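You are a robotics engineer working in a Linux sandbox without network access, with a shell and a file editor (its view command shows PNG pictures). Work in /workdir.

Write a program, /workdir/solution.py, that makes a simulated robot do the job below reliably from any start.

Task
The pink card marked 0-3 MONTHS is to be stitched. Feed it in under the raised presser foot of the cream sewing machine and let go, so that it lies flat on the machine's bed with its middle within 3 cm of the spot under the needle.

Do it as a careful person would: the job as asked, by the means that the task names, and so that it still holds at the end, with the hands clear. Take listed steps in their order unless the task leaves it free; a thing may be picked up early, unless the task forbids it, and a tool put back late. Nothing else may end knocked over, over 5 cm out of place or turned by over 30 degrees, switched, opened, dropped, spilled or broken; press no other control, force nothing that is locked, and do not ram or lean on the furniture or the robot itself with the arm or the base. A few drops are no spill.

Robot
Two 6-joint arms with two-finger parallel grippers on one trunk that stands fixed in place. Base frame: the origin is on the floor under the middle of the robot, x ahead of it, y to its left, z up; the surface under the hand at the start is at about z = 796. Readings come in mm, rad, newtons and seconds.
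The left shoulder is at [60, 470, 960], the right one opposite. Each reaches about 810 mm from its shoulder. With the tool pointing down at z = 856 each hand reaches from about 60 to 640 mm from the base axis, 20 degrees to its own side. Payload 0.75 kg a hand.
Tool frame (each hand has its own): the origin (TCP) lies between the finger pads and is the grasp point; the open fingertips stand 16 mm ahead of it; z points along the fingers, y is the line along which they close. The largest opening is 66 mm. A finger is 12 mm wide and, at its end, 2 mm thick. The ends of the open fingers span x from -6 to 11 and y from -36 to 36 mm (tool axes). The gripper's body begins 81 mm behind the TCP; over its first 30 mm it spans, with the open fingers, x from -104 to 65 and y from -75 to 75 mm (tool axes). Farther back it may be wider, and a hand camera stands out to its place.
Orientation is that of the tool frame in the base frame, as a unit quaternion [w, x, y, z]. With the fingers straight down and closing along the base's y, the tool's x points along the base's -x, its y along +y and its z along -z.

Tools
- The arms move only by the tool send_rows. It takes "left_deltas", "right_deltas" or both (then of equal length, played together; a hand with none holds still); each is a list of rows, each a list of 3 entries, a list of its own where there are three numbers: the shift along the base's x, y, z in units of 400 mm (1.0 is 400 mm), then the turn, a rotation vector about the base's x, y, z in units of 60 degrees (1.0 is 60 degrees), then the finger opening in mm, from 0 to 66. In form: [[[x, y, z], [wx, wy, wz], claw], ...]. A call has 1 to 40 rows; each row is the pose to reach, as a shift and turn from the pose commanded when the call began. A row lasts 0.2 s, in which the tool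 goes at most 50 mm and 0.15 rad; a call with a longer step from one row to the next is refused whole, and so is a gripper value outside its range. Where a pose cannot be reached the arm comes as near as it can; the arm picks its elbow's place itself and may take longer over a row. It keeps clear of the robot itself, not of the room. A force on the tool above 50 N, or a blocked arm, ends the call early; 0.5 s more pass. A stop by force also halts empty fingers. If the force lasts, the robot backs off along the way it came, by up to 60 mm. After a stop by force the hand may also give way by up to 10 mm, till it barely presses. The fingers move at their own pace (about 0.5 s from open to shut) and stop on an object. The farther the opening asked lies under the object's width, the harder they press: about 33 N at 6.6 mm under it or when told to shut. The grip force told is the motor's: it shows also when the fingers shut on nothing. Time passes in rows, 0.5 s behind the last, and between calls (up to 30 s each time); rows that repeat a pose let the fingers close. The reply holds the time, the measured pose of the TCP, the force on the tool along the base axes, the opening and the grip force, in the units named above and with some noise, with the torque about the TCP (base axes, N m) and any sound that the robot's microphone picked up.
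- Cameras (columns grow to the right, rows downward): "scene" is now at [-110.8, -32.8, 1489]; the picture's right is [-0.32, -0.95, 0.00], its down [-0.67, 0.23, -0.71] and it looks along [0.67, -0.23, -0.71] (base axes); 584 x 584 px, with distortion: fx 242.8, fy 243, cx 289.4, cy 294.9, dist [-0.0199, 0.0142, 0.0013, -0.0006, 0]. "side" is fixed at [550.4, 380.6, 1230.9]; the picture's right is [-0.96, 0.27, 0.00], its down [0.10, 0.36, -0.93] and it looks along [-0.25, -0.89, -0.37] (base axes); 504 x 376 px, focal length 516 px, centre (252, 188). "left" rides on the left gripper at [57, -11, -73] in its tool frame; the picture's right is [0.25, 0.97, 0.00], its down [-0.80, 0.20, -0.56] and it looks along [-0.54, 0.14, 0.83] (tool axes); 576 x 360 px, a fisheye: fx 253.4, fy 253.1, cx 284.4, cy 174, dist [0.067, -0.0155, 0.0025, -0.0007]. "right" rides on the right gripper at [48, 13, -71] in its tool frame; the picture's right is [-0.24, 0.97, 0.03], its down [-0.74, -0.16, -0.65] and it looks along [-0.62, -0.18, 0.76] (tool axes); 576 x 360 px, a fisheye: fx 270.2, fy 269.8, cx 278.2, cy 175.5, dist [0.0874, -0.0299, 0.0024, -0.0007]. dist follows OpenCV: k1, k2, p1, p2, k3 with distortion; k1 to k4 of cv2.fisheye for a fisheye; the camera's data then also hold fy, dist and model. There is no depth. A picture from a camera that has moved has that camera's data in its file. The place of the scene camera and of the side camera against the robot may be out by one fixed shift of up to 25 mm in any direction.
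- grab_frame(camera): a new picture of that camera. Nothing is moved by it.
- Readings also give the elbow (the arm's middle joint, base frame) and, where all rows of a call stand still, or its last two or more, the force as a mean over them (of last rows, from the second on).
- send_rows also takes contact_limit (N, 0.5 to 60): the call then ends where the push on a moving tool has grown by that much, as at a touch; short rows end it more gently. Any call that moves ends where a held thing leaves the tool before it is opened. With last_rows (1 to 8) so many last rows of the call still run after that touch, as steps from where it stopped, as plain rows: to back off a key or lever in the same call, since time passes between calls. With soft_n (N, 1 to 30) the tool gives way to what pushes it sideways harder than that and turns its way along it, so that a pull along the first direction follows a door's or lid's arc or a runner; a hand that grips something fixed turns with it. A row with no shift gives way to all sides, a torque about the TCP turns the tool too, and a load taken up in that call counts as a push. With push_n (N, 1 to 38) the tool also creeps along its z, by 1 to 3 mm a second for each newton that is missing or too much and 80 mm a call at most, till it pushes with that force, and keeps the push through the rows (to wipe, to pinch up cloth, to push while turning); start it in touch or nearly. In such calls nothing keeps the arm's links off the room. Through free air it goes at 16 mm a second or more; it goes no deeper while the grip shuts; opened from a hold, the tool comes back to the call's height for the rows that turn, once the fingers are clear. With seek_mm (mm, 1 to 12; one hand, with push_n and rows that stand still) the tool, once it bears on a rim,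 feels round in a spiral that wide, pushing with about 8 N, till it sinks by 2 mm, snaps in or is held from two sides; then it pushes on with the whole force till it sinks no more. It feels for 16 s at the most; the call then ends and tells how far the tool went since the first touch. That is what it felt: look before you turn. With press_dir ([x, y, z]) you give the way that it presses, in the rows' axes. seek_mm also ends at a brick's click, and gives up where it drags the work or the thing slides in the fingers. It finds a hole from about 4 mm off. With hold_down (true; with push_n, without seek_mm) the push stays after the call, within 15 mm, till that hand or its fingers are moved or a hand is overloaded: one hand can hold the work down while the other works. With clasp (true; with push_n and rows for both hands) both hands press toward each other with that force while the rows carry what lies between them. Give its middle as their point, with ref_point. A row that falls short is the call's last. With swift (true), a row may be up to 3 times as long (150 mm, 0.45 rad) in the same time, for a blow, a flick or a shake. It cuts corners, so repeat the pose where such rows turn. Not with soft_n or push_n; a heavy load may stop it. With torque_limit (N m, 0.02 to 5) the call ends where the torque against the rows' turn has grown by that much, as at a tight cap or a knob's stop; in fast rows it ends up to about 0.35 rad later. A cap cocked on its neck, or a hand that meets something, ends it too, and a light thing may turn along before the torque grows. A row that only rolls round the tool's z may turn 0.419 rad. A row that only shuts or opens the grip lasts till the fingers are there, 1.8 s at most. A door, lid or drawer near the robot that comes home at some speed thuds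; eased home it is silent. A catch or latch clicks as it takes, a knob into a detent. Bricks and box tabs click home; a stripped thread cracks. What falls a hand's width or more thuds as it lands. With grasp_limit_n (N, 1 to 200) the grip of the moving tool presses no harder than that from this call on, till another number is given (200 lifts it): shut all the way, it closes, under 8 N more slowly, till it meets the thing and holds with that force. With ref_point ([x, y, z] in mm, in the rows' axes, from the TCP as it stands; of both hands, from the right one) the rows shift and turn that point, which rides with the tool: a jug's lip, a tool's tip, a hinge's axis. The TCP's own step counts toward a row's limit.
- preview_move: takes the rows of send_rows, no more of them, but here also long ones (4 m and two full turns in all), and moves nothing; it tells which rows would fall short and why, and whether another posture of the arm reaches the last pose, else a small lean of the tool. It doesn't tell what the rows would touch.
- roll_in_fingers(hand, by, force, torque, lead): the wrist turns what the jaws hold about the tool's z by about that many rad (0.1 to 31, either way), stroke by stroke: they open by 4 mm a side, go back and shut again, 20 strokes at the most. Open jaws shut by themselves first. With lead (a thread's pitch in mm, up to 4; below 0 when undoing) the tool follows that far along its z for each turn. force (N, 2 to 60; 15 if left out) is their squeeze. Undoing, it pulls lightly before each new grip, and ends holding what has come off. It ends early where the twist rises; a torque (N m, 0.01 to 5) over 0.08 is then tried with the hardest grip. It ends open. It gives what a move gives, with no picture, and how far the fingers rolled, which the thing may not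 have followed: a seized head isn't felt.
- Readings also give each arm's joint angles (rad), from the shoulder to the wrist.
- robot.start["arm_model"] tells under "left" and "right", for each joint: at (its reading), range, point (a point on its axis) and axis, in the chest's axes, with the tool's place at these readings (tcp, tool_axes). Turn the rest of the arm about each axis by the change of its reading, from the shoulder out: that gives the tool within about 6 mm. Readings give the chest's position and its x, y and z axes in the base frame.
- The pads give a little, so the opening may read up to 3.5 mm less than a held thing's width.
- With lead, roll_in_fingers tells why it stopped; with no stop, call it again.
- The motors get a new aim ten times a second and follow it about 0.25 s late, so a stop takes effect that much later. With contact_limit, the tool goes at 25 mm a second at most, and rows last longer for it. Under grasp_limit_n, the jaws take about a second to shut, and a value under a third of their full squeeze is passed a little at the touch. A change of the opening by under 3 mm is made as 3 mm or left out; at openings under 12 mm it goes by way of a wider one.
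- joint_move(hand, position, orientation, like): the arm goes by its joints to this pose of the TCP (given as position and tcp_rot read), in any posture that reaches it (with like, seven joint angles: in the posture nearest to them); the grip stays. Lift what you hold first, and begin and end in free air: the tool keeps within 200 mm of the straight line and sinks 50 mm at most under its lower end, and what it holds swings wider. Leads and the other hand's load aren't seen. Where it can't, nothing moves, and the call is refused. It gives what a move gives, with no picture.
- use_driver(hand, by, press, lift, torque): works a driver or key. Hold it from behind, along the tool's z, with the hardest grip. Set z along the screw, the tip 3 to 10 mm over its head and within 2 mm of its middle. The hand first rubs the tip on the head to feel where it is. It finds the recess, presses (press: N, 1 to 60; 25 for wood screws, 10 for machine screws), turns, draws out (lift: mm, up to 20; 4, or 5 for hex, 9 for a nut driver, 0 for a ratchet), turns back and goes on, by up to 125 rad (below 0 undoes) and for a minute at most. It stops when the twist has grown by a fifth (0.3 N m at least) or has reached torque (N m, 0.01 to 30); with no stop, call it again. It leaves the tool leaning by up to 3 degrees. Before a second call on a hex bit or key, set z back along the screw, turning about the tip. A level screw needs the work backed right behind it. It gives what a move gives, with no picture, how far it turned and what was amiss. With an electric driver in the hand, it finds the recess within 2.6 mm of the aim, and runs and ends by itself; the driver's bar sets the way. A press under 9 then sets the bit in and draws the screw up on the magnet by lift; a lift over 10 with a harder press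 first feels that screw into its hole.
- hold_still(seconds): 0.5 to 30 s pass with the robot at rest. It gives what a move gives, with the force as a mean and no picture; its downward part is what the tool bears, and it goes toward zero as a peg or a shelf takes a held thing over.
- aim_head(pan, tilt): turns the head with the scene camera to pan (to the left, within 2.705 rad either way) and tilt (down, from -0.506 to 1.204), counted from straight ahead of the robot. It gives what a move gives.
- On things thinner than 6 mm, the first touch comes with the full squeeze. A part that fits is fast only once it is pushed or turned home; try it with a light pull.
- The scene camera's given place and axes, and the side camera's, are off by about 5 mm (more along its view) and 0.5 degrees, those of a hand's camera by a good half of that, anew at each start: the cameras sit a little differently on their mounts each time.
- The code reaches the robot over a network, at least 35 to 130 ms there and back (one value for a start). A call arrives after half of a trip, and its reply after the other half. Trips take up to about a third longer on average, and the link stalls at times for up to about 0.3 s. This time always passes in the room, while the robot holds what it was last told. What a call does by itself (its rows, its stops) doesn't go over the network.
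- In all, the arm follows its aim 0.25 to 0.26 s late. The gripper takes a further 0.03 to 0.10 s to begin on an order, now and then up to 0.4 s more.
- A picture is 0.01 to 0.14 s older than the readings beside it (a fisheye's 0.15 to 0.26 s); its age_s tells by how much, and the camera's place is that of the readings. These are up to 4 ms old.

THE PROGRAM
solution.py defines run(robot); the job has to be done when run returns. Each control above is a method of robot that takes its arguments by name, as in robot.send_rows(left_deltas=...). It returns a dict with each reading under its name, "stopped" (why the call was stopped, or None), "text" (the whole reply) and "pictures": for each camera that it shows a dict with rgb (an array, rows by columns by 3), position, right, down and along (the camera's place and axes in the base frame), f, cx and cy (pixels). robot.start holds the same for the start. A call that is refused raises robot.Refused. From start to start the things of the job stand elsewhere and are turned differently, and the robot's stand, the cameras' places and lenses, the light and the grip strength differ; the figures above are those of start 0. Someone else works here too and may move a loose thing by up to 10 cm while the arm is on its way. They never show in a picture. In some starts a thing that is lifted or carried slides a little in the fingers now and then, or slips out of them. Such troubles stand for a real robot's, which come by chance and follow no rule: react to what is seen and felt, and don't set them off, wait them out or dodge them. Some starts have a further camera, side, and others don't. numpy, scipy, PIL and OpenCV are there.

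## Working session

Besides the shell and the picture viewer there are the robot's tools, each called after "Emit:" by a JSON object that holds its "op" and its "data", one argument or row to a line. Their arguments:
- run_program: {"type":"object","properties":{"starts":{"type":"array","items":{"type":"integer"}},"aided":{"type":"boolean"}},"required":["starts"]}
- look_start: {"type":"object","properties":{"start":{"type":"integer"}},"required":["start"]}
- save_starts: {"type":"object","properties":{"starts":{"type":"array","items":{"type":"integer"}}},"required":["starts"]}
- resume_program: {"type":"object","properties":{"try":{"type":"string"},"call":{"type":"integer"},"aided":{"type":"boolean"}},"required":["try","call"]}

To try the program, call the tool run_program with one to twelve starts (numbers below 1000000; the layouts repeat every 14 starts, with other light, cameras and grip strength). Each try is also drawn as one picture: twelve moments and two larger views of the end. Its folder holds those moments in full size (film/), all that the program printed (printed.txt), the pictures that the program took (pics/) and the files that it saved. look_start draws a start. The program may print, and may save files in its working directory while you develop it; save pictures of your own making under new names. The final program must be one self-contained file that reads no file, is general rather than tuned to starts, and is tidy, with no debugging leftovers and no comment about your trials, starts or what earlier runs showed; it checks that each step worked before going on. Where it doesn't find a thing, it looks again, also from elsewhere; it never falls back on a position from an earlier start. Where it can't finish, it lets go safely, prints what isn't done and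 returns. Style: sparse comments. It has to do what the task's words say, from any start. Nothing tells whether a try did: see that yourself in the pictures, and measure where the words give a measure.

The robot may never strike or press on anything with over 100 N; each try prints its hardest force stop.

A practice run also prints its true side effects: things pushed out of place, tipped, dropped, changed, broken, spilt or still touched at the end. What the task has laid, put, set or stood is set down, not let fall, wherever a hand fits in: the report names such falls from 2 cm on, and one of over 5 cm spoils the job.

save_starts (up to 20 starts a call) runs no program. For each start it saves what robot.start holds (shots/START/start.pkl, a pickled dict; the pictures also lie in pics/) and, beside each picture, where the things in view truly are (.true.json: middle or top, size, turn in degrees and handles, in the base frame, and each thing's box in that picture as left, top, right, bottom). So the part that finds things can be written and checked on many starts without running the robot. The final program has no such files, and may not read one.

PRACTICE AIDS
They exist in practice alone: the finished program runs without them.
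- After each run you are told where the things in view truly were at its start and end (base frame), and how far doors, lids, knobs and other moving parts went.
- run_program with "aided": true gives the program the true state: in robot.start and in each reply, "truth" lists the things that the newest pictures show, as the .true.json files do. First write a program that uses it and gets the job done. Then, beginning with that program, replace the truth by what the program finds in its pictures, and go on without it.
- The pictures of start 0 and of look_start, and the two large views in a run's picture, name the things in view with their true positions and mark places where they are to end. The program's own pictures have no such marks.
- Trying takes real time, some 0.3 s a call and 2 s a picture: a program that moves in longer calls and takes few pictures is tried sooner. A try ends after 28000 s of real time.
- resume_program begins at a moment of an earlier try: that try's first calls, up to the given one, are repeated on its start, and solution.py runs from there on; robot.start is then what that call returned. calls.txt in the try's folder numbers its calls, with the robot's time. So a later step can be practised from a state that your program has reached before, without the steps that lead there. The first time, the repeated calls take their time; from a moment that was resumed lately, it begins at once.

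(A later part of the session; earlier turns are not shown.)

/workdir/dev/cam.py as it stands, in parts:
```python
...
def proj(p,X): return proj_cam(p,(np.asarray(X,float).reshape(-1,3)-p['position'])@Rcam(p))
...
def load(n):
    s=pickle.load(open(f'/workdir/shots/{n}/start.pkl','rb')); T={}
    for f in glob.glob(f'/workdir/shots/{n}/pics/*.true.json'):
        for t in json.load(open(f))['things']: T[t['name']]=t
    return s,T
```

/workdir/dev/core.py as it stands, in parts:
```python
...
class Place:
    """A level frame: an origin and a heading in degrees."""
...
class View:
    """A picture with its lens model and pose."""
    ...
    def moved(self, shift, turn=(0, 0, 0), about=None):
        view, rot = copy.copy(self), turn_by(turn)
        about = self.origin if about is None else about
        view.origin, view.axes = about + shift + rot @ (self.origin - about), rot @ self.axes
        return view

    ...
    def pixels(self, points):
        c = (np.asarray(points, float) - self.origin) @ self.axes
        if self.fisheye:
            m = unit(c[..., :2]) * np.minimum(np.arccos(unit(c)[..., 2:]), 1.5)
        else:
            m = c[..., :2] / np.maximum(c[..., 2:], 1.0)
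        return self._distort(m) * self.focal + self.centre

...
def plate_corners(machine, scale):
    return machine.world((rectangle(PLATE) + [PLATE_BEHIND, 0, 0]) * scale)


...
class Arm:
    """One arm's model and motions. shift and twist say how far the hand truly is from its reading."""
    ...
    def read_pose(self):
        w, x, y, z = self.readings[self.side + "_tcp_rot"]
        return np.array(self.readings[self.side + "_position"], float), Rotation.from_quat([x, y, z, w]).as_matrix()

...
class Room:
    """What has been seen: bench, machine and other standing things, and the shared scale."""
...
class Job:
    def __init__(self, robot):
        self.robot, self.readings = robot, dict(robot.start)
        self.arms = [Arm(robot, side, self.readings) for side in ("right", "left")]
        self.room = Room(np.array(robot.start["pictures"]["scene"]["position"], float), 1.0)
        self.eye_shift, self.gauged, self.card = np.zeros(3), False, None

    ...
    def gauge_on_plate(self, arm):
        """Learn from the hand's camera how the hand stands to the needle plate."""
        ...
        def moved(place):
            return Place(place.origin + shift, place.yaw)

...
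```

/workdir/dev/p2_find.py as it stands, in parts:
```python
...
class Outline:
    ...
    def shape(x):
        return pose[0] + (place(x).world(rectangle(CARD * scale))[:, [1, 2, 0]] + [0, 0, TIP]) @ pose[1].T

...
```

Emit:
{"op": "run_program", "data": {
  "starts": [0,1],
  "aided": true
}}

```text
start 0: the program ran to its end; ended at 248 s after 147 calls; force stops 0; side effects: none; picture: runs/011_start0/film.png
truly, at the start (base frame, mm): store card middle [335.0, -176.0, 797.0], turned 177.0 degrees; sewing machine bed top [499.0, -446.0, 861.0], turned -93.0 degrees; sewing machine foot lever middle [488.0, -380.0, 982.0], turned to 0.1 degrees (shut 0.0, open 50.0); sewing machine needle bar middle [498.0, -427.0, 926.0], slid to 1.0 (shut 0.0, open 25.0); sewing machine presser foot middle [512.0, -428.0, 903.0], slid to 0.0 (shut 0.0, open 21.0); sewing machine middle [504.0, -539.0, 942.0], turned -93.0 degrees; denim patch middle [423.0, 160.0, 797.0], its own corners [[486.0, 212.0, 797.0], [376.0, 219.0, 801.0], [363.0, 110.0, 797.0], [473.0, 103.0, 797.0]], 100% lying open; sewing machine stitch dial middle [423.0, -658.0, 945.0], turned to 0.0 degrees (shut 0.0, open 120.0); fabric shaver power switch middle [571.0, -175.0, 875.0], slid to -0.0 (shut 0.0, open 13.0); bobbin middle [577.0, -31.0, 801.0], turned 147.0 degrees; belt punch lever middle [647.0, 59.0, 1013.0], turned to -0.0 degrees (shut 0.0, open 32.0); bobbin middle [575.0, -105.0, 801.0], turned 131.0 degrees; fabric shaver middle [594.0, -186.0, 859.0], turned -117.0 degrees; sewing machine power switch middle [411.0, -684.0, 822.0], slid to -0.0 (shut 0.0, open 13.0); belt punch ram middle [675.0, 58.0, 934.0], slid to -0.0 (shut 0.0, open 35.0); bobbin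 middle [665.0, -122.0, 801.0], turned -166.0 degrees
truly, at the end (base frame, mm): store card middle [483.0, -416.0, 862.0], turned 51.0 degrees; sewing machine bed top [499.0, -446.0, 861.0], turned -93.0 degrees; sewing machine stitch dial middle [423.0, -658.0, 945.0], turned to 0.0 degrees (shut 0.0, open 120.0); hook rail first hook middle [458.0, 795.0, 1021.0], turned to 0.0 degrees (shut 0.0, open 42.0); sewing machine sew button middle [461.0, -491.0, 1003.0], slid to -0.0 (shut 0.0, open 3.0); sewing machine hand wheel middle [495.0, -728.0, 996.0], turned to 0.0 degrees (shut 0.0, open 360.0); hook rail second hook middle [518.0, 761.0, 1007.0], turned to 42.0 degrees (shut 0.0, open 42.0); sewing machine middle [504.0, -539.0, 942.0], turned -93.0 degrees; sewing machine foot lever middle [488.0, -380.0, 982.0], turned to 0.1 degrees (shut 0.0, open 50.0); hook rail third hook middle [581.0, 789.0, 1021.0], turned to 0.0 degrees (shut 0.0, open 42.0); sewing machine power switch middle [411.0, -684.0, 822.0], slid to -0.0 (shut 0.0, open 13.0)
truly, parts that move: sewing machine foot lever turns from 0 (shut) to 50 (open) degrees: 0.1 at the start, 0 to 0.1 on the way, 0.1 at the end; sewing machine needle bar slides from 0 (shut) to 25 (open) mm: 1 at the start, 1 to 1.4 on the way, 1.3 at the end; sewing machine presser foot slides from 0 (shut) to 21 (open) mm: 0 at the start, 0 to 0 on the way, 0 at the end; sewing machine stitch dial turns from 0 (shut) to 120 (open) degrees: 0 at the start, 0 to 0 on the way, 0 at the end; fabric shaver power switch slides from 0 (shut) to 13 (open) mm: -0 at the start, -0 to -0 on the way, -0 at the end; belt punch lever turns from 0 (shut) to 32 (open) degrees: -0 at the start, -0 to -0 on the way, -0 at the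 end; sewing machine power switch slides from 0 (shut) to 13 (open) mm: -0 at the start, -0 to -0 on the way, -0 at the end; belt punch ram slides from 0 (shut) to 35 (open) mm: -0 at the start, -0 to -0 on the way, -0 at the end
 869.2] w 0.0 F [-5. -4. 10.] 
   #126 t204.9 r press_down n6 [0. 0. 0.] miss [-0. -0. -0.] at [ 471.6 -372.8  869.2] w 0.0 F [-6. -3.  9.] 
   #127 pic scene [54] ([476.0, -414.0, 862.0], 50.0, 0)
  see_card 1.0s P([ 474.8 -413.9  864.9] 46.9)
   #128 t207.3 r follow n4 [19.3 -6.5 -0. ] miss [-0.3  2.3  0.3] at [ 490.6 -377.   869.5] w 0.0 F [-15.  -6.   9.] 
   #129 t208.9 r back_out n5 [-8.9 41.9 60.8] miss [-2.1 -0.1 -6. ] at [ 479.6 -335.2  924.3] w 0.0 F [-14. -12.   2.] 
> step (12)
   #130 pic scene [55] ([479.0, -415.0, 862.0], 50.0, 0)
  see_card 1.2s P([ 477.9 -413.9  864.9] 49.0)
> slide ([15.5 -5.3 -0. ])
  plan_slide 1.6s (right [ 0.7  0.6  1.5 -0.9  1.7 -2.5] [ 477.  -381.9  866.1] R[-78.  31.  90.] [15.5 -5.3 -0. ])
   #132 t221.4 r travel n1 [-17.8  -3.3  16.1] miss [ 0.1 -0.9  0.5] at [ 461.9 -339.4  940.9] w 65.8 F [2. 4. 5.] 
   #133 pic scene [56] ([479.0, -415.0, 862.0], 50.0, 0)
  see_card 1.1s P([ 476.4 -412.9  864.9] 48.8)
   #134 pic right [57] ([479.0, -415.0, 862.0], 50.0, 0)
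  gauge_on_card 8 O([-0.8  3.1  6.4 -1.1  0.6 -1.8] sc0.80 [1.  1.  0.6 0.6])
   #135 t224.1 r set_fingers n1 [ 0.  0. -0.] miss [ 0.2 -0.5 -1.7] at [ 462.1 -339.9  939.2] w 0.0 F [ 0. -1.  5.] 
   #136 t225.5 r reach n4 [ 12.9 -31.6 -54.6] miss [-1.3  0.   3.5] at [ 473.7 -371.5  888.1] w 0.0 F [2. 3. 6.] 
   #137 t226.3 r reach n1 [ 1.3 -0.  -3.5] miss [-0.4 -0.2 -1.1] at [ 474.6 -371.7  883.5] w 0.0 F [-2.  0.  6.] 
   #138 t228.1 r press_down n6 [0. 0. 0.] miss [  0.4   0.2 -11.3] at [ 475.  -371.5  872.2] w 0.0 F [-0.  1.  6.] 
   #139 t229.8 r press_down n6 [ 0.  0. -0.] miss [ 1.4 -0.5 -3. ] at [ 476.4 -372.   869.2] w 0.0 F [1. 3. 9.] 
   #140 t231.6 r press_down n6 [-0. -0.  0.] miss [0.1 0.  0. ] at [ 476.5 -372.   869.2] w 0.0 F [-1.  3.  9.] 
   #141 pic scene [58] ([480.0, -415.0, 863.0], 50.0, 0)
  see_card 1.1s P([ 478.9 -415.2  864.9] 48.7)
   #142 t233.9 r follow n3 [15.5 -5.3 -0. ] miss [-0.5  2.2  0.2] at [ 491.5 -375.1  869.4] w 0.0 F [-16.  -7.   8.] 
   #143 t235.4 r back_out n5 [-8.9 41.9 60.8] miss [ 0.3 -3.  -6. ] at [ 482.9 -336.2  924.2] w 0.0 F [-14. -12.   0.] 
> step (12)
   #144 pic scene [59] ([483.0, -416.0, 862.0], 51.0, 0)
  see_card 1.1s P([ 482.8 -414.4  864.9] 51.3)
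   #146 t247.8 r travel n9 [-252.4 -292.5  302.8] miss [-0.   0.2  2.1] at [ 230.5 -628.5 1229.1] w 66.0 F [ 8. -4. 14.] 
   #147 pic scene [60] ([483.0, -416.0, 862.0], 51.0, 0)
  see_card 1.4s P([ 480.6 -414.4  864.9] 49.2)
The card lies under the needle.

start 1: the program ran to its end; ended at 258 s after 157 calls; force stops 0; side effects: none; picture: runs/011_start1/film.png
truly, at the start (base frame, mm): store card middle [760.0, -286.0, 840.0], turned 175.0 degrees; sewing machine bed top [803.0, -512.0, 907.0], turned -95.0 degrees; sewing machine sew button middle [761.0, -556.0, 1054.0], slid to -0.0 (shut 0.0, open 3.0)
truly, at the end (base frame, mm): store card middle [790.0, -487.0, 908.0], turned 174.0 degrees; sewing machine bed top [803.0, -512.0, 907.0], turned -95.0 degrees
truly, parts that move: sewing machine sew button slides from 0 (shut) to 3 (open) mm: -0 at the start, -0 to -0 on the way, -0 at the end; sewing machine foot lever turns from 0 (shut) to 50 (open) degrees: 0.1 at the start, 0.1 to 0.1 on the way, 0.1 at the end; sewing machine needle bar slides from 0 (shut) to 26 (open) mm: 1 at the start, 1 to 1.4 on the way, 1.3 at the end; sewing machine presser foot slides from 0 (shut) to 22 (open) mm: 0 at the start, 0 to 0 on the way, 0 at the end; fabric shaver power switch slides from 0 (shut) to 14 (open) mm: -0 at the start, -0 to -0 on the way, -0 at the end; sewing machine stitch dial turns from 0 (shut) to 120 (open) degrees: 0 at the start, 0 to 0 on the way, 0 at the end; belt punch ram slides from 0 (shut) to 37 (open) mm: -0 at the start, -0 to -0 on the way, -0 at the end; belt punch lever turns from 0 (shut) to 32 (open) degrees: -0 at the start, -0 to -0 on the way, -0 at the end
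. -0.] miss [ 3.5  0.8 -9.4] at [ 734.  -492.5  925.3] w 0.0 F [ 3. -2.  5.] 
   #139 t227.4 r press_down n6 [ 0.  0. -0.] miss [ 1.5 -0.4 -8.1] at [ 735.5 -492.9  917.2] w 0.0 F [-2. -2.  8.] 
   #140 t229.2 r press_down n6 [-0.  0. -0.] miss [ 0.5 -0.  -0.2] at [ 736.  -492.9  917. ] w 0.0 F [-3. -1. 10.] 
   #141 pic scene [57] ([784.0, -487.0, 908.0], 173.0, 0)
  see_card 0.5s P([ 788.6 -483.5  906.5] -5.2)
   #142 t231.0 r follow n3 [19.  -0.2  0. ] miss [-0.4 -1.4  0.5] at [ 754.6 -494.5  917.5] w 0.0 F [-17.   3.  10.] 
   #143 t232.6 r back_out n5 [-42.1  -7.9  60.8] miss [-0.2  1.7 -9.8] at [ 712.3 -500.7  968.5] w 0.0 F [21. -4. -4.] 
> step (12)
   #144 pic scene [58] ([788.0, -487.0, 908.0], 174.0, 0)
  see_card 0.5s P([ 791.5 -483.   906.5] -2.3)
> slide ([14.4 -1.1 -0. ])
  plan_slide 0.3s (right [-0.1  0.6  1.4  0.9  0.3  0.6] [ 759.1 -481.8  907.7] R[10.7 31.  90. ] [14.4 -1.1 -0. ])
   #145 t239.6 r travel n26 [ 3.4  3.4 13.5] miss [-0.3  0.5 -1.9] at [ 715.4 -496.8  980.1] w 65.6 F [-19.   5.   1.] 
   #146 pic scene [59] ([788.0, -487.0, 908.0], 174.0, 0)
  see_card 0.5s P([ 791.5 -484.   906.5] 0.8)
   #147 pic right [60] ([788.0, -487.0, 908.0], 174.0, 0)
  gauge_on_card 5 O([  9.4 -14.7  -3.2   5.3   0.2   1.7] sc0.92 [1.  0.9 0.9 0.9])
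   #148 t241.8 r set_fingers n1 [0. 0. 0.] miss [ 0.5 -2.   1.1] at [ 715.9 -498.8  981.2] w 0.0 F [-18.   5.  -0.] 
   #149 t243.0 r reach n3 [ 20.3  29.2 -45.3] miss [-2.2  1.5 -0.9] at [ 734.  -468.1  935. ] w 0.0 F [-17.   2.   4.] 
   #150 t243.8 r reach n1 [ 2.2 -1.5  0.9] miss [1.  0.7 0.5] at [ 737.2 -468.9  936.4] w 0.0 F [-19.   3.   5.] 
   #151 t245.7 r press_down n6 [-0.  0. -0.] miss [  3.3  -0.3 -10. ] at [ 740.5 -469.2  926.4] w 0.0 F [ 3. -2.  4.] 
   #152 t247.6 r press_down n6 [-0.  0. -0.] miss [ 1.8  0.1 -7.8] at [ 742.3 -469.1  918.6] w 0.0 F [ 1. -3.  6.] 
   #153 t249.4 r press_down n6 [-0.  0. -0.] miss [ 0.8 -0.1 -0.6] at [ 743.1 -469.2  918. ] w 0.0 F [-4. -3.  9.] 
   #154 pic scene [61] ([788.0, -487.0, 908.0], 174.0, 0)
  see_card 0.4s P([ 791.7 -480.9  906.5] -6.2)
   #155 t251.1 r follow n3 [14.4 -1.1  0. ] miss [0.3 0.7 0.9] at [ 757.8 -469.6  918.9] w 0.0 F [-15.   2.  10.] 
   #156 t253.0 r back_out n5 [-42.1  -7.9  60.8] miss [ -2.   -0.1 -15.8] at [ 713.7 -477.6  963.9] w 0.0 F [18. -2. -8.] 
   #157 t257.9 r travel n20 [-483.2 -151.1  262.8] miss [-1.8  1.7  4.9] at [ 228.7 -627.  1231.6] w 66.0 F [  1.   0. -10.] 
Not done: the card does not lie under the needle.
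```

```bash
cd /workdir; grep -v "pic side\|see_card" runs/011_start1/printed.txt | cut -c1-210 | sed -n 5,125p
```

```text
   #4 t9.1 l travel n8 [-63.4 160.1  -5.8] miss [-1.7 -0.5 -0.2] at [ 228.8  628.4 1226.5] w 66.0 F [ 8.  5. 11.] 
   #6 pic scene [0] ([760.0, -286.0, 840.0], 175.0, 0)
  find_bench 1.3s P([ 625.8 -272.4  820. ] -4.6)
  find_machine 0.0s P([ 850.6 -500.2  886.7] -4.3)
  find_posts 0.0s (P([1030.1 -212.9  820. ] -4.6))
> first_look ()
  plan_look 0.0s (right [ 0.2  0.5  1.6 -0.   0.3  0. ])
   #7 t16.5 r travel n19 [ 409.7  301.6 -304.9] miss [ 0.1 -0.9 -3.9] at [ 639.3 -327.8  918. ] w 66.0 F [0. 0. 6.] 
   #8 pic scene [1] ([760.0, -286.0, 840.0], 175.0, 0)
   #9 pic right [2] ([760.0, -286.0, 840.0], 175.0, 0)
  gauge_on_card 4 O([ 45.  -11.1 -18.7   3.9   1.7  -3.4] sc1.00 [1. 1. 1. 1.])
  plan_take 0.0s None
  plan_take 2.1s {card=P([ 600.7 -262.9  839.8] -4.8) grasp=([ 556.8 -273.9  859.1] R[15.4 10.  90. ]) yaw=15.400 held=P([35.2 -1.1  0. ] -20.2) way=(20 0) at_card=[ 0.5  0.3  2.4  0.3 -1.   1.4] at_machine=[-0
> slide ([-156.5   12.6    0. ])
  plan_slide 0.1s (right [ 0.3  0.7  1.2  0.1  0.6 -0.1] [ 769.3 -276.5  841. ] R[18. 50.  0.] [-156.5   12.6    0. ])
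   #10 t25.9 r travel n28 [44.9 28.6 -5.4] miss [-0.8  0.4 -1.4] at [ 683.4 -298.8  911.2] w 66.0 F [-16.  -3.   2.] 
   #11 pic scene [3] ([760.0, -286.0, 840.0], 175.0, 0)
   #12 pic right [4] ([760.0, -286.0, 840.0], 175.0, 0)
  gauge_on_card 4 O([ 1.9  2.3 -0.6  4.1  1.8 -2.8] sc1.00 [1. 1. 1. 1.])
   #13 t27.8 r set_fingers n1 [ 0. -0.  0.] miss [ 0.9  0.4 -0.6] at [ 684.3 -298.4  910.6] w 0.0 F [-24.  -6.  -2.] 
   #14 t29.5 r reach n5 [ 73.3  16.4 -37.9] miss [-0.8 -1.6 -2. ] at [ 756.8 -283.6  870.7] w 0.0 F [-35. -10.  -0.] 
   #15 t30.3 r reach n1 [0.8 1.6 2. ] miss [ 0.6 -0.2  0.4] at [ 758.2 -282.2  873.1] w 0.0 F [-35. -10.  -1.] 
   #16 t32.1 r press_down n6 [0. 0. 0.] miss [  1.7   0.3 -11.8] at [ 759.9 -281.9  861.3] w 0.0 F [12.  2.  6.] 
   #17 t33.9 r press_down n6 [ 0.  0. -0.] miss [ 1.8  0.8 -0.4] at [ 761.7 -281.1  860.9] w 0.0 F [19.  4.  9.] 
   #18 pic scene [5] ([762.0, -286.0, 841.0], 175.0, 0)
   #19 t38.7 r follow n17 [-156.5   12.6    0. ] miss [8.9 2.9 0.8] at [ 614.1 -265.6  861.7] w 0.0 F [14.  7.  6.] 
   #20 t40.3 r back_out n5 [-30.6  -9.9  73.3] miss [ -9.6  -1.3 -31.1] at [ 573.9 -276.8  903.9] w 0.0 F [15.  6. -5.] 
> step (12)
   #21 pic scene [6] ([608.0, -277.0, 840.0], 172.0, 0)
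  plan_take 1.1s {card=P([ 586.7 -265.4  839.8] -7.6) grasp=([ 542.5 -274.6  859.1] R[ 5.4 10.  90. ]) yaw=5.400 held=P([34.9  5.   0. ] -13.0) way=(0 0) at_card=[ 0.7  0.3  2.3  0.7 -1.   1.3] at_machine=[ 0. 
> take_and_feed ({card=P([ 586.7 -265.4  839.8] -7.6) grasp=([ 542.5 -274.6  859.1] R[ 5.4 10.  90. ]) yaw=5.400 held=P([34.9  5.   0. ] -13.0) way=(0 0) at_card=[ 0.7  0.3  2.3  0.7 -1.   1.3] at_machine=[ 0. 
   #22 t43.8 r travel n1 [ 9.6 -3.6 30.5] miss [-1.8 -0.3 -1.5] at [ 581.7 -280.7  932.9] w 66.0 F [12.  6. -4.] 
   #23 joint_move [0.17, 0.16, 0.0, 1.75, 0.04, -0.24, 0.83]
   #24 t48.0 r travel n11 [  47.9  -93.9 -103.9] miss [-0.7 -1.1 -0.9] at [ 691.2 -467.6  986.4] w 66.0 F [-16.  -1.   3.] 
   #25 pic right [7] ([608.0, -277.0, 840.0], 172.0, 0)
  gauge_on_plate 2 O([  8.5 -21.3  -8.1   4.2   1.5  -2.6] sc0.55 [0.5 0.8 0.8 0.1])
   #26 t53.4 r travel n21 [-210.8  206.2  -65. ] miss [0.9 1.8 3. ] at [ 481.3 -259.6  924.4] w 66.0 F [4. 2. 4.] 
   #27 pic scene [8] ([608.0, -277.0, 840.0], 172.0, 0)
Setback: the card has been moved.
> step (12)
   #28 pic scene [9] ([608.0, -277.0, 840.0], 172.0, 0)
  plan_take 1.0s {card=P([ 596.8 -268.1  839.8] -6.7) grasp=([ 552.9 -279.1  859.1] R[15.4 10.  90. ]) yaw=15.400 held=P([35.2 -1.1  0. ] -22.1) way=(20 0) at_card=[ 0.5  0.3  2.4  0.3 -1.   1.4] at_machine=[-0
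> take_and_feed ({card=P([ 596.8 -268.1  839.8] -6.7) grasp=([ 552.9 -279.1  859.1] R[15.4 10.  90. ]) yaw=15.400 held=P([35.2 -1.1  0. ] -22.1) way=(20 0) at_card=[ 0.5  0.3  2.4  0.3 -1.   1.4] at_machine=[-0
   #29 t62.5 r travel n31 [ 210.1 -251.2   62.9] miss [-1.5 -0.6 -3.7] at [ 689.9 -511.4  983.6] w 66.0 F [-15.   2.   2.] 
   #30 pic right [10] ([608.0, -277.0, 840.0], 172.0, 0)
  gauge_on_plate 2 O([ 12.5 -22.7  -0.2   4.1   1.2  -3. ] sc0.60 [0.5 0.8 0.9 0.2])
   #31 t68.7 r travel n25 [-198.4  228.8  -62.2] miss [1.9 1.3 4.2] at [ 493.4 -281.3  925.6] w 66.0 F [4. 1. 7.] 
   #32 pic scene [11] ([608.0, -277.0, 840.0], 172.0, 0)
   #33 pic right [12] ([608.0, -277.0, 840.0], 172.0, 0)
  gauge_on_card 5 O([ -1.8 -17.6  -6.3   2.5   1.8  -3.6] sc1.00 [1. 1. 1. 1.])
   #34 t70.6 r follow n3 [ 18.    7.9 -38.2] miss [-1.3 -0.5 -0.3] at [ 510.1 -273.9  887.1] w 66.0 F [-10.  -3.   7.] 
   #36 pic right [14] ([608.0, -277.0, 840.0], 172.0, 0)
   #37 t71.9 r reach n2 [  8.    2.4 -18.7] miss [0.8 0.1 0.3] at [ 518.9 -271.4  868.7] w 66.0 F [-10.  -3.   9.] 
   #39 pic right [16] ([608.0, -277.0, 840.0], 172.0, 0)
   #40 t73.5 r reach n4 [35.9 10.  -3.3] miss [-1.2 -0.9 -0.2] at [ 553.6 -262.3  865.2] w 66.0 F [-12.  -4.   6.] 
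   #42 pic right [18] ([608.0, -277.0, 840.0], 172.0, 0)
   #43 t76.7 r trace n12 [-2.8 -0.2  6. ] miss [ 0.9 -0.5 -2.4] at [ 551.7 -263.   868.8] w 2.0 F [ 9.  3. -8.] 
   #45 pic right [20] ([610.0, -277.0, 856.0], 172.0, 11)
   #46 t79.2 r follow n8 [34.  -2.4 80.7] miss [0.8 0.2 0. ] at [ 586.5 -265.2  949.5] w 2.0 F [ -4.  -1. -11.] 
   #48 pic right [22] ([643.0, -276.0, 935.0], 173.0, 13)
   #49 t82.8 r reach n14 [  62.7 -201.8   -6.1] miss [-1.7 -0.2  1. ] at [ 647.5 -467.2  944.4] w 2.0 F [-14.   3.   5.] 
   #51 pic right [24] ([703.0, -481.0, 937.0], 172.0, 9)
   #52 pic scene [25] ([703.0, -481.0, 937.0], 172.0, 9)
  find_held 0.1s P([28.2  3.9 -0.1] -20.6)
   #53 t84.4 r reach n2 [  1.6  -2.1 -14. ] miss [ 0.3 -0.8 -0.8] at [ 649.4 -470.1  929.6] w 2.0 F [-14.   3.   5.] 
   #55 pic right [27] ([705.0, -484.0, 923.0], 172.0, 9)
   #56 t86.5 r reach n6 [54.5 -3.3 -3.2] miss [-1.1  0.5 -0.7] at [ 702.8 -472.9  925.7] w 2.0 F [-18.   2.   4.] 
   #58 pic right [29] ([758.0, -486.0, 920.0], 173.0, 8)
   #59 t89.9 r set_fingers n7 [ 0.  0. -0.] miss [ 0.9  0.8 -0.2] at [ 703.7 -472.1  925.5] w 48.0 F [-13.   2.   6.] 
   #61 pic right [31] ([758.0, -486.0, 908.0], 173.0, 0)
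   #62 t91.4 r back_out n3 [-53.  -14.9   0. ] miss [1.4 0.2 0.1] at [ 652.1 -486.8  925.6] w 48.0 F [16. -2. -8.] 
   #64 pic right [33] ([758.0, -486.0, 908.0], 173.0, 0)
> step (12)
   #65 pic scene [34] ([758.0, -486.0, 908.0], 173.0, 0)
> slide ([46.9 -3.  -0. ])
  plan_slide 0.8s (right [-0.1  0.4  1.5  1.1  0.3  0.4] [ 748.6 -502.5  907.7] R[10.7 31.  90. ] [23.5 -1.5 -0. ])
   #66 t96.1 r travel n12 [-35.  -55.7 218.6] miss [-0.8 -2.1  2.1] at [ 616.3 -544.6 1146.3] w 66.0 F [ -1.  -1. -10.] 
   #67 joint_move [-0.12, 0.32, 0.0, 1.6, 0.91, 0.23, 0.48]
   #68 t99.1 r travel n3 [ 20.7  11.5 -40.2] miss [ 0.7 -0.1 -1.7] at [ 683.9 -495.6  980.3] w 66.0 F [-17.   5.   2.] 
   #69 pic scene [35] ([758.0, -486.0, 908.0], 173.0, 0)
   #70 pic right [36] ([758.0, -486.0, 908.0], 173.0, 0)
  gauge_on_card 5 O([  5.  -11.2  -1.5   5.3   0.   -1.3] sc0.95 [1.  0.9 0.9 1. ])
   #71 t101.3 r set_fingers n1 [0. 0. 0.] miss [1.6 0.4 0.7] at [ 685.5 -495.2  981. ] w 0.0 F [-8.  2.  3.] 
   #72 t102.7 r reach n4 [ 44.6   1.4 -46.8] miss [-2.5 -0.6 -1.4] at [ 727.6 -494.4  932.8] w 0.0 F [-18.   1.   4.] 
   #73 t103.5 r reach n1 [2.5 0.6 1.4] miss [0.9 1.5 0.7] at [ 731.  -492.3  934.9] w 0.0 F [-18.   3.   4.] 
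   #74 t105.3 r press_down n6 [ 0.  0. -0.] miss [  3.1   1.1 -11.3] at [ 734.1 -491.2  923.6] w 0.0 F [ 4. -2.  4.] 
   #75 t107.1 r press_down n6 [0. 0. 0.] miss [ 1.4 -0.1 -7.1] at [ 735.5 -491.3  916.5] w 0.0 F [ 2. -2.  8.] 
   #76 t109.0 r press_down n6 [-0.  0. -0.] miss [ 0. -0.  0.] at [ 735.5 -491.3  916.5] w 0.0 F [-0. -2.  8.] 
   #77 pic scene [37] ([759.0, -486.0, 908.0], 173.0, 0)
   #78 t110.8 r follow n4 [23.5 -1.5  0. ] miss [-0.1 -1.7  0.6] at [ 758.9 -494.5  917.1] w 0.0 F [-18.   3.   9.] 
   #79 t112.4 r back_out n5 [-42.1  -7.9  60.8] miss [-1.2  0.4 -9.4] at [ 715.6 -502.   968.5] w 0.0 F [21. -3. -4.] 
> step (12)
   #80 pic scene [38] ([764.0, -486.0, 908.0], 173.0, 0)
> slide ([40.2 -2.  -0. ])
  plan_slide 0.8s (right [-0.1  0.5  1.5  1.   0.3  0.4] [ 748.  -503.2  907.7] R[10.7 31.  90. ] [30.1 -1.5 -0. ])
   #81 t120.2 r travel n27 [-25.6   5.5  13.5] miss [-0.5  0.1 -2. ] at [ 689.5 -496.4  980. ] w 66.0 F [-16.   3.   2.] 
   #82 pic scene [39] ([764.0, -486.0, 908.0], 173.0, 0)
   #83 pic right [40] ([764.0, -486.0, 908.0], 173.0, 0)
  gauge_on_card 5 O([  8.3 -12.6  -1.3   4.3   0.6   0.6] sc0.95 [1.  0.9 0.9 1. ])
   #84 t122.3 r set_fingers n1 [ 0. -0.  0.] miss [ 1.1 -1.8  1.4] at [ 690.6 -498.2  981.4] w 0.0 F [-16.   5.   2.] 
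   #85 t123.5 r reach n3 [ 35.6   5.  -47.4] miss [-1.9  0.7 -2.1] at [ 724.3 -492.5  931.9] w 0.0 F [-16.   1.   5.] 
   #86 t124.3 r reach n1 [ 1.9 -0.7  2.1] miss [ 0.4 -0.   0.3] at [ 726.6 -493.2  934.3] w 0.0 F [-18.   2.   6.] 
   #87 t126.1 r press_down n6 [ 0. -0.  0.] miss [  3.7  -0.7 -10.1] at [ 730.3 -493.9  924.2] w 0.0 F [ 3. -2.  3.] 
   #88 t128.0 r press_down n6 [-0. -0.  0.] miss [ 1.6 -0.3 -7.9] at [ 731.9 -494.2  916.3] w 0.0 F [ 1. -1.  8.] 
   #89 t129.8 r press_down n6 [-0.  0. -0.] miss [ 1.4 -0.  -0.4] at [ 733.3 -494.2  915.9] w 0.0 F [-2. -2. 10.] 
   #90 pic scene [41] ([764.0, -486.0, 908.0], 173.0, 0)
   #91 t132.1 r follow n5 [30.1 -1.5  0. ] miss [-1.1 -1.2  1.4] at [ 762.3 -496.9  917.3] w 0.0 F [-18.   3.  10.] 
   #92 t134.0 r back_out n5 [-42.1  -7.9  60.8] miss [ -1.4   2.2 -13.5] at [ 718.8 -502.6  964.6] w 0.0 F [16. -3. -7.] 
> step (12)
   #93 pic scene [42] ([768.0, -486.0, 908.0], 173.0, 0)
> slide ([37.6 -2.1 -0. ])
  plan_slide 0.8s (right [-0.1  0.5  1.5  1.   0.3  0.4] [ 750.2 -502.8  907.7] R[10.7 31.  90. ] [28.2 -1.6 -0. ])
   #94 t141.7 r travel n27 [-26.2   6.3  17.4] miss [0.2 0.3 1.3] at [ 692.8 -496.   983.3] w 66.0 F [-15.   3.   2.] 
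   #95 pic scene [43] ([768.0, -486.0, 908.0], 173.0, 0)
   #96 pic right [44] ([768.0, -486.0, 908.0], 173.0, 0)
  gauge_on_card 6 O([  4.7 -11.7  -2.3   5.2   0.   -0.6] sc0.95 [1.  0.9 0.9 1. ])
   #97 t143.8 r set_fingers n1 [ 0. -0.  0.] miss [ 0.3 -2.2  0.5] at [ 693.1 -498.2  983.8] w 0.0 F [-13.   1.   2.] 
   #98 t145.2 r reach n4 [ 38.9   4.6 -48.8] miss [-2.   1.5 -2.1] at [ 730.  -492.1  932.9] w 0.0 F [-18.   2.   3.] 
   #99 t146.1 r reach n1 [ 2.  -1.5  2.1] miss [ 0.3 -0.1  0.9] at [ 732.3 -493.7  935.9] w 0.0 F [-18.   1.   4.] 
   #100 t147.9 r press_down n6 [ 0. -0.  0.] miss [ 3.7 -0.4 -9.2] at [ 736.  -494.1  926.7] w 0.0 F [ 4. -2.  5.] 
   #101 t149.9 r press_down n6 [ 0. -0.  0.] miss [ 1.1  0.1 -9.8] at [ 737.1 -494.   916.9] w 0.0 F [ 1. -2.  6.] 
```

```bash
cd /workdir/dev; cat > mont.py <<'E'
import sys,pickle,numpy as np,cv2,glob
def loadlog(run):
    L=pickle.load(open(glob.glob(f'/workdir/runs/{run}/log.pkl')[0],'rb'))
    for l in L: l['pic']['rgb']=cv2.imdecode(l['pic']['rgb'],1)
    return L
def montage(ims,cols,w,out):
    h=max(int(i.shape[0]*w/i.shape[1]) for i in ims); rows=-(-len(ims)//cols); M=np.zeros((rows*h,cols*w,3),np.uint8)
    for k,i in enumerate(ims):
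        i=cv2.resize(i,(w,int(i.shape[0]*w/i.shape[1])),interpolation=cv2.INTER_CUBIC if w>i.shape[1] else cv2.INTER_AREA); M[k//cols*h:k//cols*h+i.shape[0],k%cols*w:(k%cols+1)*w]=i
    cv2.imwrite(out,M[...,::-1])
if __name__=='__main__':
    from cam import proj
    L=loadlog(sys.argv[1]); ims=[]; cols=int(sys.argv[2])
    for a in sys.argv[3:]:
        l=L[int(a.rstrip('z'))]; im=l['pic']['rgb'].copy()
        if a.endswith('z'):
            c=l['T']['store card']['centre'] if l['T'] else l['card'][0]
            u,v=proj(l['pic'],c)[0]; r=56 if l['cam']=='scene' else 120
            im=cv2.resize(cv2.getRectSubPix(im,(2*r,int(1.5*r)),(float(u),float(v))),(480,360),interpolation=cv2.INTER_CUBIC)
        cv2.putText(im,a,(5,20),0,.7,(255,255,0),2); ims.append(im)
    montage(ims,cols,min(1400//cols,576),'/workdir/m1.png')
E
grep "pic side" ../runs/011_start1/printed.txt
```

```text
   #35 pic side [13] ([608.0, -277.0, 840.0], 172.0, 0)
   #38 pic side [15] ([608.0, -277.0, 840.0], 172.0, 0)
   #41 pic side [17] ([608.0, -277.0, 840.0], 172.0, 0)
   #44 pic side [19] ([610.0, -277.0, 856.0], 172.0, 11)
   #47 pic side [21] ([643.0, -276.0, 935.0], 173.0, 13)
   #50 pic side [23] ([703.0, -481.0, 937.0], 172.0, 9)
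   #54 pic side [26] ([705.0, -484.0, 922.0], 172.0, 9)
   #57 pic side [28] ([758.0, -486.0, 920.0], 173.0, 8)
   #60 pic side [30] ([758.0, -486.0, 908.0], 173.0, 0)
   #63 pic side [32] ([758.0, -486.0, 908.0], 173.0, 0)
```

```bash
cd /workdir/dev; cat > replay.py <<'E'
exec(open('/workdir/dev/core.py').read())
from mont import loadlog, montage
from cam import load
np.set_printoptions(precision=1, suppress=True, linewidth=200)
S0=load(0)[0]
class Fake:
    Refused=ValueError
    def __init__(s,l): s.l=l; s.start=dict(S0); s.start.update(l['state'])
    def grab_frame(s,camera): return dict(pictures={camera:s.l['pic']})
def job_at(l):
    j=Job(Fake(l)); P=lambda p:p and Place(*p)
    j.eye_shift=l['eye_shift']; j.room=Room(j.room.eye+l['eye_shift'],l['scale'],P(l['bench']),P(l['machine'])); j.card=P(l['card']); j.gauged=bool(np.any(l['eye_shift']))
    for a,(s,t) in zip(j.arms,l['err']): a.shift,a.twist=s,t
    return j
def draw(im,pts,col,k=1,line=False):
    pts=np.int32(np.round(((np.asarray(pts)+.5)*k-.5)*16))
    if line: cv2.polylines(im,[pts],True,col,1,cv2.LINE_AA,4)
    else:
        for p in pts: cv2.circle(im,tuple(map(int,p)),20,col,-1,cv2.LINE_AA,4)
def edge(c): return np.concatenate([np.linspace(a,b,12) for a,b in zip(c,np.roll(c,-1,0))])
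E
cat > t_plate.py <<'E'
exec(open('replay.py').read())
import sys,glob
ims=[];last=[]
fe=Arm.fit_error
def f2(s,view,rim,*a,**k):
    r=fe(s,view,rim,*a,**k); last[:]=[rim,r]; return r
Arm.fit_error=f2
for run in sorted(r for a in sys.argv[1:] for r in glob.glob('/workdir/runs/'+a)):
    run=run.split('/')[-1]
    for i,l in enumerate(loadlog(run)):
        if l['by']!='gauge_on_plate': continue
        j=job_at(l);a=j.arms[0];last.clear();ok='ok'
        try: j.gauge_on_plate(a)
        except Setback as e: ok=e
        im=l['pic']['rgb'].copy()
        if last:
            rim,f=last;v=View(l['pic']).moved(f.x[:3],f.x[3:],a.read_pose()[0])
            draw(im,v.pixels(edge(plate_corners(j.room.machine,j.room.scale))),(0,255,0),line=True);draw(im,rim,(255,0,0))
            print(run,i,f.x,'%.2f'%f.score,f.sides,ok)
        else: print(run,i,ok)
        cv2.putText(im,f'{run} {i}',(5,20),0,.6,(255,255,0),2);ims.append(im)
montage(ims,2 if len(ims)<5 else 3 if len(ims)<13 else 4,576 if len(ims)<5 else 460 if len(ims)<13 else 380,'/workdir/m1.png')
E
python t_plate.py '011*'
```

```text
011_start0 7 [ 0.8  2.  -3.9 -0.7  0.6  0.3] 0.51 [0.7 0.8 0.5 0.3] ok
011_start1 7 [  8.5 -21.3  -8.1   4.2   1.5  -2.6] 0.55 [0.5 0.8 0.8 0.1] ok
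011_start1 10 [ 12.5 -22.7  -0.2   4.1   1.2  -3. ] 0.60 [0.5 0.8 0.9 0.2] ok
```

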